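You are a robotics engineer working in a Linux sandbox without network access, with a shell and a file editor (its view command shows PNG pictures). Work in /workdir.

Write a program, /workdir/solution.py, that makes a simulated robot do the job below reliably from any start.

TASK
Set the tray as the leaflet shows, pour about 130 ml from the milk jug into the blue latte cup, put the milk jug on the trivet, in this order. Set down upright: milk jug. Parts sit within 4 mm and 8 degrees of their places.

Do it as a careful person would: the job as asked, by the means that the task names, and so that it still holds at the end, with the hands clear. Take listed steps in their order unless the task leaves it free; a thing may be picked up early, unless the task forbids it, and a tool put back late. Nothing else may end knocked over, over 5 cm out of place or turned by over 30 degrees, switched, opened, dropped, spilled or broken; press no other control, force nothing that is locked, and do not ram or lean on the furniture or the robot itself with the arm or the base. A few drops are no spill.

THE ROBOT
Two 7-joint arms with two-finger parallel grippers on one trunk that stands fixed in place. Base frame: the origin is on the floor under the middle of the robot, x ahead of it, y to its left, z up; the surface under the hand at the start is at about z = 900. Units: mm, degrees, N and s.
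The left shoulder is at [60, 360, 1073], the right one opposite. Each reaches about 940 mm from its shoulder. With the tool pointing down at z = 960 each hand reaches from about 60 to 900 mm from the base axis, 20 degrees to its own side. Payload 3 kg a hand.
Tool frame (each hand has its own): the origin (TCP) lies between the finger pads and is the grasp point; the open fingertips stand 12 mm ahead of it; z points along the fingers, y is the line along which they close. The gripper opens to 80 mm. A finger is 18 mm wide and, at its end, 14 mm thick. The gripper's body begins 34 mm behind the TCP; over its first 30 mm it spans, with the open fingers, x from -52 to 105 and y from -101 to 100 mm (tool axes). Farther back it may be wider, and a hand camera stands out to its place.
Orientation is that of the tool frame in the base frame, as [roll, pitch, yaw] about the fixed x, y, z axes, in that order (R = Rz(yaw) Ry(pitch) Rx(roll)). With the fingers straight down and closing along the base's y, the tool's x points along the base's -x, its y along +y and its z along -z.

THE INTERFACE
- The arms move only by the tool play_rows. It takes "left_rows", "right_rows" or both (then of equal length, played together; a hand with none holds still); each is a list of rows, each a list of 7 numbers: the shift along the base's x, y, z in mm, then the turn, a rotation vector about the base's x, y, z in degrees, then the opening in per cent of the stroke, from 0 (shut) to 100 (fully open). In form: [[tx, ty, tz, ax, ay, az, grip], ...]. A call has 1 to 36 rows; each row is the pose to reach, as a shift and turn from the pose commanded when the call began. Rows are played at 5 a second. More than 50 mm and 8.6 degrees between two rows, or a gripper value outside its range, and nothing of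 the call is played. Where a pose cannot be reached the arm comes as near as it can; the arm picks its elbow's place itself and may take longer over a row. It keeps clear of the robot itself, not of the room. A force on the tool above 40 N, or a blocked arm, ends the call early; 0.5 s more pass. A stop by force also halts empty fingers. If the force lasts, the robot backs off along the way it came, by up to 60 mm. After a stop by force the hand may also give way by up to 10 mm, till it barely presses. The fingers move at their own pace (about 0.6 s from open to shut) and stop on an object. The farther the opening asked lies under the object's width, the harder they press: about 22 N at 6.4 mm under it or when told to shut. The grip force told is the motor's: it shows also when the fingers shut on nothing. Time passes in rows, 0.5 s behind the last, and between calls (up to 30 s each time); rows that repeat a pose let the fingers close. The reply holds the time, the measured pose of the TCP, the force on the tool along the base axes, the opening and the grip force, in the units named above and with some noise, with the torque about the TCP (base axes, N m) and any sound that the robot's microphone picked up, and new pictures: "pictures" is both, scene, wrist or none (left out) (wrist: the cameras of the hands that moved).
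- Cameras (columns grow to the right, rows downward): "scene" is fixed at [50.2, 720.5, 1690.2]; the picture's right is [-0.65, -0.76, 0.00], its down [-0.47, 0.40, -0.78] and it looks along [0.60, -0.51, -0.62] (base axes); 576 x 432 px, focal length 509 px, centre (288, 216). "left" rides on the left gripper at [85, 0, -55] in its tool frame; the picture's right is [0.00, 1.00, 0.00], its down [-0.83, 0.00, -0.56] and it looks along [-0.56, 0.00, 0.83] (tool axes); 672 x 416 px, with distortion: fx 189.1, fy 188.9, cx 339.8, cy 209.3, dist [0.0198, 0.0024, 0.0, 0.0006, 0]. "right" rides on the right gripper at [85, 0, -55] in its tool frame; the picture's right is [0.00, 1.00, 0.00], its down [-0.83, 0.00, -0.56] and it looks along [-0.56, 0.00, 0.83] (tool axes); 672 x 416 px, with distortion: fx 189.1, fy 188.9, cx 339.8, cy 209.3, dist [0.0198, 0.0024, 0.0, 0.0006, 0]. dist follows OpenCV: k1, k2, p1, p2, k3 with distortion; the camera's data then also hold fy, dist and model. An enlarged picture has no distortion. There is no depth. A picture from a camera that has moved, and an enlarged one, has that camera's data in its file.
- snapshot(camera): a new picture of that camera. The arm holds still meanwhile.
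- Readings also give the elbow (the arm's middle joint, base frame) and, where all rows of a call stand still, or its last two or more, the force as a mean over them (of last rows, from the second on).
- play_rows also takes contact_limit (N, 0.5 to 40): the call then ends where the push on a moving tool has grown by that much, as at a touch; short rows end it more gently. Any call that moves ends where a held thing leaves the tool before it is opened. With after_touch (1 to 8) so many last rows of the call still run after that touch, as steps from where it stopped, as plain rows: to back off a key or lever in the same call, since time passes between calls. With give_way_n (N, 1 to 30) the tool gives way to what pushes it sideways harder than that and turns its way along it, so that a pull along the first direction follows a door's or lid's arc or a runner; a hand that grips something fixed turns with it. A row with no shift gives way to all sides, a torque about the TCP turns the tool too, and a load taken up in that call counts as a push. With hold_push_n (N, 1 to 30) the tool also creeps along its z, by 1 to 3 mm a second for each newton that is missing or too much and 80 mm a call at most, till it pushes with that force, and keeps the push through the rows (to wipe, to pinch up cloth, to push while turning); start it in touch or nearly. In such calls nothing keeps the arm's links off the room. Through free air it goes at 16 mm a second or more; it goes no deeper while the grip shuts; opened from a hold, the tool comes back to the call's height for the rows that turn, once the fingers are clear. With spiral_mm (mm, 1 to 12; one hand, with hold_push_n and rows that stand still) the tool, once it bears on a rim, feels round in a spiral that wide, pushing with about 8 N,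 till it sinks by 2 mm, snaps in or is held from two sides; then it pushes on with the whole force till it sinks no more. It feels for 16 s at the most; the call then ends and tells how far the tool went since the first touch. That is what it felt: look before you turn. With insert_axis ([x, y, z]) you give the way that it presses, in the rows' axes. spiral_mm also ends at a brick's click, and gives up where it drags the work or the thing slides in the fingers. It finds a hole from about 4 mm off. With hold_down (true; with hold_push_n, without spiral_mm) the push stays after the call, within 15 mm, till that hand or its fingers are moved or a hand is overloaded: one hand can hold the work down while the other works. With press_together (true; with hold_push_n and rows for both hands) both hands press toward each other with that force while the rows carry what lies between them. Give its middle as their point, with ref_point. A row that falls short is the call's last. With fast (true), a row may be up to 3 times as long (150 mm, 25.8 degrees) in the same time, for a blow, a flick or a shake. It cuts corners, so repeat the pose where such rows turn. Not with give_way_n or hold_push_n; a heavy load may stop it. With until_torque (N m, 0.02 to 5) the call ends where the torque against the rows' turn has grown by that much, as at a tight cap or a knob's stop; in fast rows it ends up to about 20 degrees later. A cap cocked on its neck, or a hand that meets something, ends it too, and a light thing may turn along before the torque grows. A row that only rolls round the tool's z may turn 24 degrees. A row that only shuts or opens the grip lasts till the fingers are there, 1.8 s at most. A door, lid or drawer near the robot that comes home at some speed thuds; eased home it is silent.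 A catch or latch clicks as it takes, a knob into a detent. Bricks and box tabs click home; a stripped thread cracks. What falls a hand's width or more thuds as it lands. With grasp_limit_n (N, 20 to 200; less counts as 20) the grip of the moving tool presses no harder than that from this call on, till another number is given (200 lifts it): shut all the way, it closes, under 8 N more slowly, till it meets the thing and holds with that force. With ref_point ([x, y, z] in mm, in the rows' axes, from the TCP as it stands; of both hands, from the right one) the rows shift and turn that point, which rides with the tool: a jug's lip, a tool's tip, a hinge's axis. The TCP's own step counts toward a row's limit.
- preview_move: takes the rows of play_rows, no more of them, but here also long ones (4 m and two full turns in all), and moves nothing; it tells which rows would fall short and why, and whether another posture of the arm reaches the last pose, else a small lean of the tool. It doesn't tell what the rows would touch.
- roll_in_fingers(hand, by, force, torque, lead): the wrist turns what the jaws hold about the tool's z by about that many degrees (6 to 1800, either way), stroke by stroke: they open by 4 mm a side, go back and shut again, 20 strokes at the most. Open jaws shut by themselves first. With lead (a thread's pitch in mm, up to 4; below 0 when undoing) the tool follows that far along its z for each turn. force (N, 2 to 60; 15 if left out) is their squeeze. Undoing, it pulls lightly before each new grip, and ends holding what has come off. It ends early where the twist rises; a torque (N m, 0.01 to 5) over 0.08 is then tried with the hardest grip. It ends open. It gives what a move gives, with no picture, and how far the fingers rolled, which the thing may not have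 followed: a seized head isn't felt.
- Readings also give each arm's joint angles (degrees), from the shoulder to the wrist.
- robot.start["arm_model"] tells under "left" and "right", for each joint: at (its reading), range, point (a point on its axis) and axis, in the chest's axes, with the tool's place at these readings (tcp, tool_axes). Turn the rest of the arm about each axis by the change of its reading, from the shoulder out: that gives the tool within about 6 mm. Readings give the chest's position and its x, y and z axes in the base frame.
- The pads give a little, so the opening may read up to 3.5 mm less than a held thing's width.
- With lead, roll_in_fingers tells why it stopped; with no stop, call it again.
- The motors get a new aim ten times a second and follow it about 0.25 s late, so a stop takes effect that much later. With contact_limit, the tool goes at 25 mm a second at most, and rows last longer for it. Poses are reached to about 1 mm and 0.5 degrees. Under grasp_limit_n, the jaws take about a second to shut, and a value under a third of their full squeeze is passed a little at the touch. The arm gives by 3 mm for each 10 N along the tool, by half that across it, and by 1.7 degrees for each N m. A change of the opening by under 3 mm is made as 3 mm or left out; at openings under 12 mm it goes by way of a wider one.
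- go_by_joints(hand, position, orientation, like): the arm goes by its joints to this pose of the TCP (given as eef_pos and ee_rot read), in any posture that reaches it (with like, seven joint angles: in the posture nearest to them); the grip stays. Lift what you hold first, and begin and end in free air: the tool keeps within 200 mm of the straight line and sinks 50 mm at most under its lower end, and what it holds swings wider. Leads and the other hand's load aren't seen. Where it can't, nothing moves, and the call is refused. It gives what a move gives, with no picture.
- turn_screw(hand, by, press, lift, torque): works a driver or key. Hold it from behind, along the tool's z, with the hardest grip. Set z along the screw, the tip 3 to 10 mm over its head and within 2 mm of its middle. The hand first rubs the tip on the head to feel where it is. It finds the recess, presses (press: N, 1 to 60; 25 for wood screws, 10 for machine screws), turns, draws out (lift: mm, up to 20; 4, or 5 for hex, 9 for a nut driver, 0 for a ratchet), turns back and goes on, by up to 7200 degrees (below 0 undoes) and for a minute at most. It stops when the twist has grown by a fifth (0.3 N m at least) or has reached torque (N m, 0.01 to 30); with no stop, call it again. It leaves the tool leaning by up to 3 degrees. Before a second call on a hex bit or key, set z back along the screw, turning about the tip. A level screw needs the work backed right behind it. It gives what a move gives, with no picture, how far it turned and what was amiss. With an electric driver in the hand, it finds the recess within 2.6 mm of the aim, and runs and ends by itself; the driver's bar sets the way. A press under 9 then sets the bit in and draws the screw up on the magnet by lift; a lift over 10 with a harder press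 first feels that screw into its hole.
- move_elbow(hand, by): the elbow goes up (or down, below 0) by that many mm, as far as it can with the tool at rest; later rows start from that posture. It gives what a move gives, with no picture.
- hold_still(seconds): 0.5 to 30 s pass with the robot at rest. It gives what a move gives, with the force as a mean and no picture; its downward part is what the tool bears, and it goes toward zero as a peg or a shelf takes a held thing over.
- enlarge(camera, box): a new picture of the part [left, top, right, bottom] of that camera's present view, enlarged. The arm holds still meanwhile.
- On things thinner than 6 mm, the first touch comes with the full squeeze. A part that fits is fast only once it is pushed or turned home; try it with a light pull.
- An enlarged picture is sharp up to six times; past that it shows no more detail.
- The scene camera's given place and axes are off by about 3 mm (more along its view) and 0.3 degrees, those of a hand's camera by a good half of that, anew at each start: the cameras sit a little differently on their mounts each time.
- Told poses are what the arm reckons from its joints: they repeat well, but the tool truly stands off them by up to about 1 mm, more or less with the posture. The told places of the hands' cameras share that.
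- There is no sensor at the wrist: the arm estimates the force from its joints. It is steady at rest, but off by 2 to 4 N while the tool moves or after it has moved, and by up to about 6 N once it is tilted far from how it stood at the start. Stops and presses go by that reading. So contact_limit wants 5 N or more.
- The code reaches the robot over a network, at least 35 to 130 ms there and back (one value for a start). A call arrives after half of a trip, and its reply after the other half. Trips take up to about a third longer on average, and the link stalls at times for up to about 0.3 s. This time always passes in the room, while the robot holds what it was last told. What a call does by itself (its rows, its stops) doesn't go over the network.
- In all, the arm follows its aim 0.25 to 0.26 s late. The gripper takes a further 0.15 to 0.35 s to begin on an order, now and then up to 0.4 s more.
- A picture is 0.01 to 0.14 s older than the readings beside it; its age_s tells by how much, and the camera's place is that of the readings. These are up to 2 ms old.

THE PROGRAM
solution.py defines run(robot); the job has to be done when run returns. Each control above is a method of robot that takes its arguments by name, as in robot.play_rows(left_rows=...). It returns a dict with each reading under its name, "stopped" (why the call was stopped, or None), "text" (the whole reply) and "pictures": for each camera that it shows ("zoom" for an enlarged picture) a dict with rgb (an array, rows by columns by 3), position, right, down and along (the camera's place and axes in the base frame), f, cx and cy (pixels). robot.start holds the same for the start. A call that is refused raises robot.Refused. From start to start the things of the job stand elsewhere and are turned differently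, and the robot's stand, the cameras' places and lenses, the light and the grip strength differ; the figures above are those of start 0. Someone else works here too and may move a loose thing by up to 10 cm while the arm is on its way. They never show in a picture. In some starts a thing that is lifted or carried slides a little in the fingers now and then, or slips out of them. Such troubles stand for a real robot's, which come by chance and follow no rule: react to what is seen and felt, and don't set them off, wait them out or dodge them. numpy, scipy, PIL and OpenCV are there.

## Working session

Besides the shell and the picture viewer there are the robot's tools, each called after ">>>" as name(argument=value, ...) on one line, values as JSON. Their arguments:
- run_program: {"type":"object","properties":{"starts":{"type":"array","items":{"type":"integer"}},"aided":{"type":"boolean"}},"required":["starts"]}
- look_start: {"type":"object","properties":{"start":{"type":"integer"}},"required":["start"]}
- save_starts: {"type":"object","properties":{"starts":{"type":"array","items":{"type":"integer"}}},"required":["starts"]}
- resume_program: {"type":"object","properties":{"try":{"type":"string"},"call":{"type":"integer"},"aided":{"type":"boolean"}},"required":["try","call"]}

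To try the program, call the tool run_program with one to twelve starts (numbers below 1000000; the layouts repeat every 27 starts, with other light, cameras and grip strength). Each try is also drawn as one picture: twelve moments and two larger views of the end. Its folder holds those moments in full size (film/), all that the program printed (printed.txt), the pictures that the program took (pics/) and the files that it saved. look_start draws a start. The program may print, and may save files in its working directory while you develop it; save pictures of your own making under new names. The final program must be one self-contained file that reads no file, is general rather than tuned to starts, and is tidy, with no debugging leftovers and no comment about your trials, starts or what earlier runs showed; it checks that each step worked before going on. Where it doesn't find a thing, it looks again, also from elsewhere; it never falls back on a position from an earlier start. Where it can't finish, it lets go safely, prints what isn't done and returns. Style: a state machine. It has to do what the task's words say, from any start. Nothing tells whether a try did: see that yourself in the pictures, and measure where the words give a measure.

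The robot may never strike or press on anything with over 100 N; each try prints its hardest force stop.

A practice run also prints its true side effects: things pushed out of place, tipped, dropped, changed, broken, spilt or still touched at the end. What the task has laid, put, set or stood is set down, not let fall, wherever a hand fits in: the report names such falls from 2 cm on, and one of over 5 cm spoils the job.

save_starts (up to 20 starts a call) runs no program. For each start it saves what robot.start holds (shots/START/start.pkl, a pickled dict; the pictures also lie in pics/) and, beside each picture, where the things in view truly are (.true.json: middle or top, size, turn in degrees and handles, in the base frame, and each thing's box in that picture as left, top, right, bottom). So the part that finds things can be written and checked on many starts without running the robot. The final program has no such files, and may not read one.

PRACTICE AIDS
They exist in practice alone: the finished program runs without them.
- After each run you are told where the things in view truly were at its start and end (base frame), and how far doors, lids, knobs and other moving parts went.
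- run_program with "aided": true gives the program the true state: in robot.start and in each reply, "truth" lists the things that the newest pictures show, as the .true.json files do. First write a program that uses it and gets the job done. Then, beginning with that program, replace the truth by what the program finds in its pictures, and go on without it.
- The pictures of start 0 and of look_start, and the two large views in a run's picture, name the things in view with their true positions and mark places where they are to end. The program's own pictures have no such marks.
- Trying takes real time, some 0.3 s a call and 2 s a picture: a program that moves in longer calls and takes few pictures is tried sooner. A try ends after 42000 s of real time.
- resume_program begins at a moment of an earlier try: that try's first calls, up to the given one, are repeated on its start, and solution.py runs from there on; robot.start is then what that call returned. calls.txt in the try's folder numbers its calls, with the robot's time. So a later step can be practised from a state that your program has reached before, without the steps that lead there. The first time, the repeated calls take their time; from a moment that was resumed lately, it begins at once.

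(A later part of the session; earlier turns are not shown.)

```bash
cd /workdir && md5sum solution.py && cat > tmp/e53.py <<'EOF'
RUN='053'; END={
1052:[(593,232,-91),(596,309),(596,327,91),(626,184),(625,109),(626,183),(624,109,89),(540,151,-90),(876,-7,149),(886,-14),(881,-46)],
1053:[(594,73,-93),(598,150),(599,168,87),(624,23),(621,-50),(626,24),(621,-51,177),(538,-4,-93),(891,-178,147),(898,-185),(898,-185)],
1054:[(551,275,-90),(550,353),(551,370,89),(585,227),(586,152),(586,226),(587,153,-90),(499,194,-90),(797,31,150),(808,24),(808,24)],
1055:[(445,214,-92),(447,292),(448,310,88),(476,165),(474,92),(478,167),(472,93,-32),(389,137,-95),(708,-23,168),(719,-27),(719,-27)],
1056:[(485,225,-92),(489,304),(490,320,87),(517,177),(515,102),(518,179),(515,104,178),(430,148,-92),(719,-31,148),(730,-37),(747,-74)],
1057:[(545,176,-89),(545,255),(545,271,90),(579,129),(580,54),(581,128),(582,55,88),(493,94,-89),(848,-53,151),(857,-57),(856,-96)],
1058:[(600,262,-90),(600,341),(600,358,91),(635,213),(634,140),(634,214),(635,140,90),(549,184,-90),(897,14,150),(908,8),(908,8)],
1059:[(605,110,-90),(605,187),(605,205,92),(638,62),(639,-11),(638,62),(638,-11,-179),(553,30,-92),(884,-127,150),(893,-134),(893,-134)],
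1060:[(593,65,-89),(591,143),(592,161,91),(627,17),(629,-58),(626,17),(627,-57,-179),(541,-18,-89),(823,-154,151),(833,-161),(847,-198)],
1061:[(605,210,-90),(606,289),(606,306,91),(638,162),(639,88),(639,163),(639,89,-1),(554,129,-87),(873,-17,150),(882,-23),(882,-23)]}
EOF
python3 dev/vf.py tmp/e53.py; cat dev/vf.py
```

```text
0d52dd398f472eb9bad9af70be5ad9c4  solution.py
1052 saucer 1.9 cup 2.0/2 green 0.6 blue 0.4 biscuit 0.4 lump 1.0/0 (seen 1) spoon 2.0/1 jug 1.2 trivet moved 32 levels [21.5 21.9 22. ] [46.6 46.8 45.6] ml 132
1053 saucer 0.9 cup 0.4/0 green 1.5 blue 0.8 biscuit 0.9 lump 0.7/0 (seen 1) spoon 0.2/0 jug 2.6 trivet moved 0 levels [21.7 21.8 21.7] [45.6 45.6 44.7] ml 126
1054 saucer 1.0 cup 0.6/-1 green 0.0 blue 1.4 biscuit 1.4 lump 2.0/0 (seen 1) spoon 1.0/0 jug 1.8 trivet moved 0 levels [21.8 21.8 21.6] [46.  45.9 45.1] ml 128
1055 saucer 0.7 cup 0.6/0 green 1.3 blue 1.3 biscuit 2.3 lump 3.4/-30 (seen 0) spoon 1.7/-3 jug 1.7 trivet moved 0 levels [21.7 22.2 21.8] [46.7 46.8 46.1] ml 133
1056 saucer 1.7 cup 1.4/-1 green 1.2 blue 0.3 biscuit 3.2 lump 2.1/0 (seen 1) spoon 1.2/0 jug 1.4 trivet moved 41 levels [21.7 21.7 21.7] [47.4 47.4 46.6] ml 137
1057 saucer 1.7 cup 1.4/-1 green 0.9 blue 1.3 biscuit 1.3 lump 1.0/-3 (seen -2) spoon 1.8/0 jug 1.7 trivet moved 39 levels [21.9 21.8 21.7] [47.1 47.1 46.2] ml 135
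1058 saucer 1.0 cup 0.6/1 green 1.4 blue 0.0 biscuit 0.0 lump 1.0/0 (seen 1) spoon 2.2/0 jug 1.3 trivet moved 0 levels [21.5 21.8 21.8] [47.4 47.4 46.4] ml 137
1059 saucer 1.0 cup 0.8/2 green 1.0 blue 1.0 biscuit 1.0 lump 1.4/1 (seen 3) spoon 0.0/-2 jug 1.6 trivet moved 0 levels [21.3 21.4 21.9] [46.3 46.4 45.9] ml 132
1060 saucer 0.6 cup 0.8/0 green 1.0 blue 1.6 biscuit 1.9 lump 2.2/0 (seen 1) spoon 2.5/0 jug 1.5 trivet moved 40 levels [21.8 22.2 22.3] [46.8 46.9 45.6] ml 132
1061 saucer 1.4 cup 1.4/1 green 1.0 blue 0.0 biscuit 1.0 lump 1.0/-1 (seen -0) spoon 1.4/3 jug 0.9 trivet moved 0 levels [21.8 21.6 21.5] [46.9 47.1 46.2] ml 134
# vf.py RUN : checks plain runs from their own last pictures. END holds the true end poses (tray x,y,yaw; lump x,y; cup x,y,yaw)
import sys,re; sys.path.insert(0,'/workdir/dev')
from b2 import *
def pics(run):
    out=[]
    for f in sorted(glob.glob(f'/workdir/runs/{run}/pics/*_zoom.json')):
        j=json.load(open(f)); j['file']=f.replace('.json','.png'); out.append(j)
    return out
def view(j):
    j=dict(j); j['rgb']=cv2.imread(j['file'])[...,::-1]
    v=View(j,frame((0,0,5000)),80,np.zeros(3),np.full(3,np.percentile(j['rgb'],97))); v.raw=j['rgb']; return v
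def framed(j,p):
    C=camera_pose(j); l=(p-place_of(C))@C[:3,:3]; u=vec(j['cx'],j['cy'])+j['f']*l[:2]/l[2]
    return length(u-(336,208))/ (j['f']/l[2]) if l[2]>0 else 1e9, j['f']/l[2]
def rect(v,T,half,n=300):
    a,b=np.meshgrid(np.linspace(-half,half,n),np.linspace(half,-half,n)); P=apply(T,np.stack([a,b,0*a],-1).reshape(-1,3)); u=v.project(P).reshape(n,n,2).astype(np.float32)
    im=cv2.remap(np.ascontiguousarray(v.raw),u,None,cv2.INTER_CUBIC); return (255*(im/max(im.max(),1))**0.7).astype(np.uint8)
def verify(RUN,END):
    tiles=[]
    for s,(tr,sa,cu,gr,bl,bi,lu,sp,ju,tv,tv0) in END.items():
        T=shift(tr[0],tr[1],900)@rz(tr[2]); e=lambda p,x,y: length(vec(p[:2])-at(T,x,y)[:2])
        cup=shift(cu[0],cu[1],918.5)@rz(cu[2])@shift(-17.5); jug=shift(ju[0],ju[1])@rz(ju[2])@shift(-11.3)
        J=pics(f'{RUN}_start{s}'); L=[j for j in J if framed(j,vec(lu[0],lu[1],927))[0]<8][-2:]
        V=[view(j) for j in L]; G=shift(lu[0],lu[1],919)@rz(tr[2])
        m=best_fit(LOOKS[SUGAR],G@rz(np.arange(0,90,10)),V,2.5,vec(6,6,2,1,1,30))
        C=[j for j in J if framed(j,at(cup,17,0,33))[0]<22 and j['position'][2]>1200]; lv=[]
        for j in C:
            v=view(j); P=best_fit(LOOKS[CUP],jitter(cup,LOOKS[CUP],1.5,0.1),[v],2.5,vec(6,6,0.3,0.3,0.3,3),drift=0)
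            h,c=drink_level(v,P.pose,(),62)
            if P.share>0.45 and c>0.08: lv.append(h)
        print(s,'saucer %.1f cup %.1f/%d green %.1f blue %.1f biscuit %.1f lump %.1f/%d (seen %.0f) spoon %.1f/%d jug %.1f trivet moved %.0f'%(e(sa,-78,0),e(place_of(cup),-78,0),wrapped(cu[2]-tr[2]-180),e(gr,48,34),e(bl,122,34),e(bi,48,34),e(lu,122,34),wrapped(lu[2]-tr[2],90),wrapped(yaw_of(m.pose)-tr[2],90),e(sp,80,-52),wrapped(sp[2]-tr[2]),length(place_of(jug)[:2]-tv),length(vec(tv)-tv0)),
              'levels',np.round(lv[:3],1),np.round(lv[-3:],1),'ml %.0f'%(cup_volume(np.median(lv[-3:]))-cup_volume(np.median(lv[:4]))),flush=True)
        t=np.hstack([rect(v,G@shift(z=16),30,120) for v in V]); cv2.putText(t,str(s),(2,12),0,0.4,(255,255,0)); tiles.append(t)
    tiles+=[0*tiles[0]]*(-len(tiles)%4)
    cv2.imwrite('/workdir/tmp/a.png',np.vstack([np.hstack(tiles[i:i+4]) for i in range(0,len(tiles),4)])[...,::-1])
if __name__=='__main__':
    g={}; exec(open(sys.argv[1]).read(),g); verify(g['RUN'],g['END'])
```

```bash
cd /workdir && ls; ls dev; ls -d */ | head -50; ls runs 2>/dev/null | tail -15; ls tries 2>/dev/null | tail -15
```

```text
__pycache__
dev
pics
runs
shots
solution.py
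src
src_ctx10a
src_ctx11a
src_ctx11b
src_ctx12a
src_ctx13a
src_ctx14a
src_ctx14b
src_ctx15a
src_ctx16a
src_ctx16b
src_ctx3
src_ctx6
src_ctx8a
src_ctx9a
start0
tmp
b2.py
base.py
build.sh
cl.sh
cs.py
dry.py
e1.py
e2.py
e3.py
e4.py
e5.py
e6.py
ed.py
fake.py
geo.py
gr.py
kin.py
lib0.py
logs.py
mc.py
mk.py
mk.sh
ml.py
ov.py
pf.py
pl.py
plan_test.py
ps.py
pt.sh
retrack.py
rp.py
sa.py
sheet.py
sl.py
sm.sh
tiles.py
tj.py
tr.py
tv.py
vf.py
vol.py
x0.py
x1.py
x10.py
x10h.py
x11.py
x12.py
x2.py
x3.py
x9.py
x9h.py
y0.py
y1.py
y2.py
y3.py
y4.py
y5.py
y6.py
y7.py
__pycache__/
dev/
pics/
runs/
shots/
src/
src_ctx10a/
src_ctx11a/
src_ctx11b/
src_ctx12a/
src_ctx13a/
src_ctx14a/
src_ctx14b/
src_ctx15a/
src_ctx16a/
src_ctx16b/
src_ctx3/
src_ctx6/
src_ctx8a/
src_ctx9a/
start0/
tmp/
051_start1051
052_start1042
052_start1045
052_start1046
052_start1051
053_start1052
053_start1053
053_start1054
053_start1055
053_start1056
053_start1057
053_start1058
053_start1059
053_start1060
053_start1061
```

View /workdir/tmp/a.png

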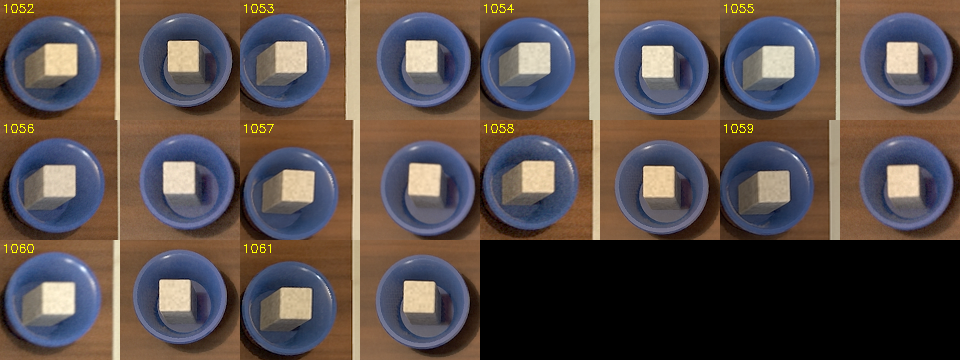

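```bash
cd /workdir; ls runs/053_start1055; cat runs/053_start1055/printed.txt
```

```text
calls.txt
film
film.png
pics
printed.txt
solution.py
Done, with 132 ml of milk.
```

View /workdir/runs/053_start1056/film.png

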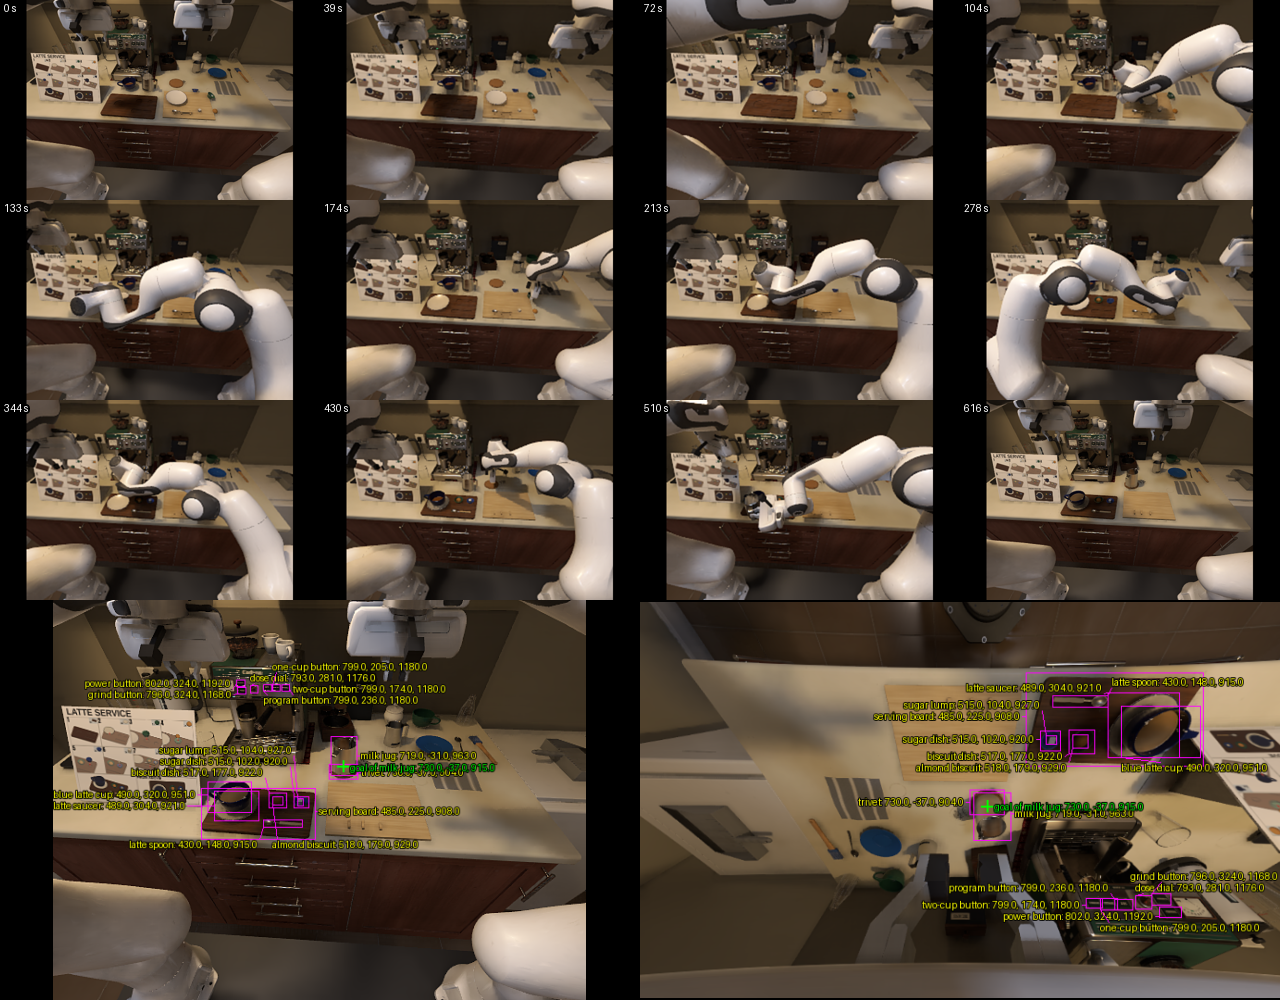

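```bash
cd /workdir; cmp solution.py runs/053_start1056/solution.py && echo same; wc -l solution.py; grep -nE "truth|pickle|open\(|imwrite|np\.save|np\.load|start [0-9]|run 0|TODO|debug|trial|time\.sleep" solution.py; grep -n "^import\|^from" solution.py; grep -n "print(" solution.py; python3 -m pyflakes solution.py 2>&1 | head; for s in runs/053_start*; do echo "== $s"; cat $s/printed.txt; done; sed -n 1,30p solution.py; tail -150 solution.py
```

```text
same
2355 solution.py
3:from collections import namedtuple
4:from functools import lru_cache
6:import cv2
7:import numpy as np
8:from scipy.ndimage import grey_closing
9:from scipy.spatial.transform import Rotation
2280:        print(f"{self.step or 'end'}: {trouble}")
2351:        print("Not done: " + "; ".join(undone) if undone else f"Done, with {self.pourer.milk:.0f} ml of milk.")
python3.13: No module named pyflakes
== runs/053_start1052
latte saucer: the latte saucer is not where it was
Done, with 129 ml of milk.
== runs/053_start1053
Done, with 124 ml of milk.
== runs/053_start1054
sugar lump: the sugar lump is not where it was
latte spoon: the latte spoon doesn't sit right
Done, with 126 ml of milk.
== runs/053_start1055
Done, with 132 ml of milk.
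== runs/053_start1056
latte saucer: the latte saucer is not where it was
Done, with 136 ml of milk.
== runs/053_start1057
Done, with 133 ml of milk.
== runs/053_start1058
latte saucer: the latte saucer is not where it was
milk jug: the left arm has no way out
Done, with 134 ml of milk.
== runs/053_start1059
milk jug: only 121 ml are in the cup
Done, with 128 ml of milk.
== runs/053_start1060
Done, with 129 ml of milk.
== runs/053_start1061
Done, with 132 ml of milk.
"""Latte service: sets the tray as the leaflet shows, pours the milk and puts the jug on the trivet."""

from collections import namedtuple
from functools import lru_cache

import cv2
import numpy as np
from scipy.ndimage import grey_closing
from scipy.spatial.transform import Rotation


# ---------------------------------------------------------------- geometry

UP = np.array([0.0, 0.0, 1.0])
DOWN = np.diag([-1.0, 1.0, -1.0])


def vec(*values):
    return np.array(values if len(values) > 1 else values[0], float)


def squared(v):
    return np.einsum("...i,...i", v, v)


def length(v):
    return np.sqrt(squared(v))


def unit(v):
    def look_for_crumbs(self):
        self.scout.review([TRIVET])
        crumbs = None if self.room.riders(TRIVET) else self.scout.crumbs()
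        if crumbs is None:
            self.done.add(TRIVET)
            return self.choose_step
        self.errand = TrivetSliding(self.scout, crumbs, self.trivet_home)
        return self.plan

    def plan(self):
        if not self.errand.plan(self.setbacks[self.step]):
            for arm in self.room.arms:
                self.room.park(arm)
            self.errand.slack = 1.8
            if not self.errand.plan(self.setbacks[self.step]):
                self.lost.append(self.step)
                raise Trouble(f"there is no way to take the {self.step}")
        return self.approach

    def must_pour(self):
        return isinstance(self.errand, JugErrand) and not self.pourer.is_done

    def is_loaded(self):
        return any(arm.held for arm in self.room.arms)

    def approach(self):
        if self.must_pour():
            self.pourer.post_watcher()
        else:
            self.errand.make_room()
        self.errand.approach()
        return self.take

    def take(self):
        self.errand.take()
        return self.pour if self.must_pour() else self.carry

    def pour(self):
        self.pourer.come_up()
        self.errand.make_sure()
        self.pourer.pour()
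        if not self.pourer.is_done:
            raise Trouble(f"only {self.pourer.milk:.0f} ml are in the cup")
        self.errand.make_room()
        self.errand.make_sure()
        return self.carry

    def carry(self):
        self.errand.carry()
        return self.set_down

    def set_down(self):
        self.errand.set_down()
        return self.check

    def check(self):
        if not self.errand.check():
            raise Trouble(f"the {self.step} doesn't sit right")
        if not isinstance(self.errand, JugTurning):
            self.done.add(self.step)
            self.done.discard(INSPECTION)
        return self.choose_step

    def inspect(self):
        """Looks over what has been placed."""
        placed = [name for name in PLACES if name in self.done]
        self.scout.review([TRAY] + [name for name in placed if name != JUG])
        if JUG in placed:
            self.scout.review([TRIVET, JUG])
        self.revoke(placed)
        self.done.add(INSPECTION)
        return self.choose_step

    def take_setback(self, trouble):
        print(f"{self.step or 'end'}: {trouble}")
        if self.step is None:
            return None
        self.setbacks[self.step] += 1
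        self.bumped |= isinstance(trouble, Stopped)
        self.stuck |= isinstance(trouble, Stuck)
        if isinstance(trouble, Lost):
            self.lost.append(trouble.name)
        if isinstance(trouble, Moved) and trouble.name == TRIVET:
            self.done.discard(TRIVET)
        if isinstance(trouble, Moved) and trouble.name == SAUCER:
            self.revoke([SAUCER])
        return self.recover if self.setbacks[self.step] < 2 * PATIENCE else self.finish

    def recover(self):
        """Gets the hand into a safe state: clear of the things, or with its load securely held."""
        errand = self.errand
        worn_out = self.setbacks[self.step] >= (PATIENCE // 3 if self.step == TRIVET else PATIENCE)
        needs_hand = self.next_step() != self.step
        if errand and errand.arm:
            errand.hitches += 1
            if errand.arm.held and not errand.holds():
                self.lost.append(errand.name)
                self.bumped = False
            elif errand.arm.held and not (worn_out or needs_hand or errand.engaged or errand.hitches > 3):
                return self.search
            elif errand.arm.held:
                self.lost.append(errand.name)
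                errand.put_back()
            errand.release(self.room.pose(errand.name))
        if worn_out:
            self.given_up.add(self.step)
            self.lost.clear()
        return self.search

    def search(self):
        """Frees an arm that is stuck and finds again what is missing; after a bump, looks everything over."""
        self.lost = [name for name in self.lost if not self.room.holder(name)]
        if self.stuck:
            self.stuck = False
            self.room.untangle()
        if self.bumped and SURVEY in self.done:
            self.bumped = False
            for name in [name for name in self.room.poses if not self.room.holder(name) and name not in self.lost]:
                self.scout.review([name])
        if self.lost and self.is_loaded():
            self.errand.withdraw()
        while self.lost:
            self.scout.find_again(self.lost[0])
            self.lost = [name for name in self.lost if name != self.lost[0]]
        if not self.is_loaded():
            return self.choose_step
        if self.must_pour():
            self.pourer.post_watcher()
            return self.pour
        self.errand.make_room()
        return self.carry

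    def finish(self):
        self.step = None
        if self.is_loaded():
            self.errand.put_back()
        for arm in self.room.arms:
            self.room.park(arm)
        for arm in self.room.arms:
            self.room.move(arm, [arm.home])

    def report(self):
        undone = [f"the {name} is not in its place" for name in PLACES if name not in self.done]
        if not self.pourer.is_done:
            undone.append("the milk is not poured")
        print("Not done: " + "; ".join(undone) if undone else f"Done, with {self.pourer.milk:.0f} ml of milk.")


def run(robot):
    Service(robot).run()
```

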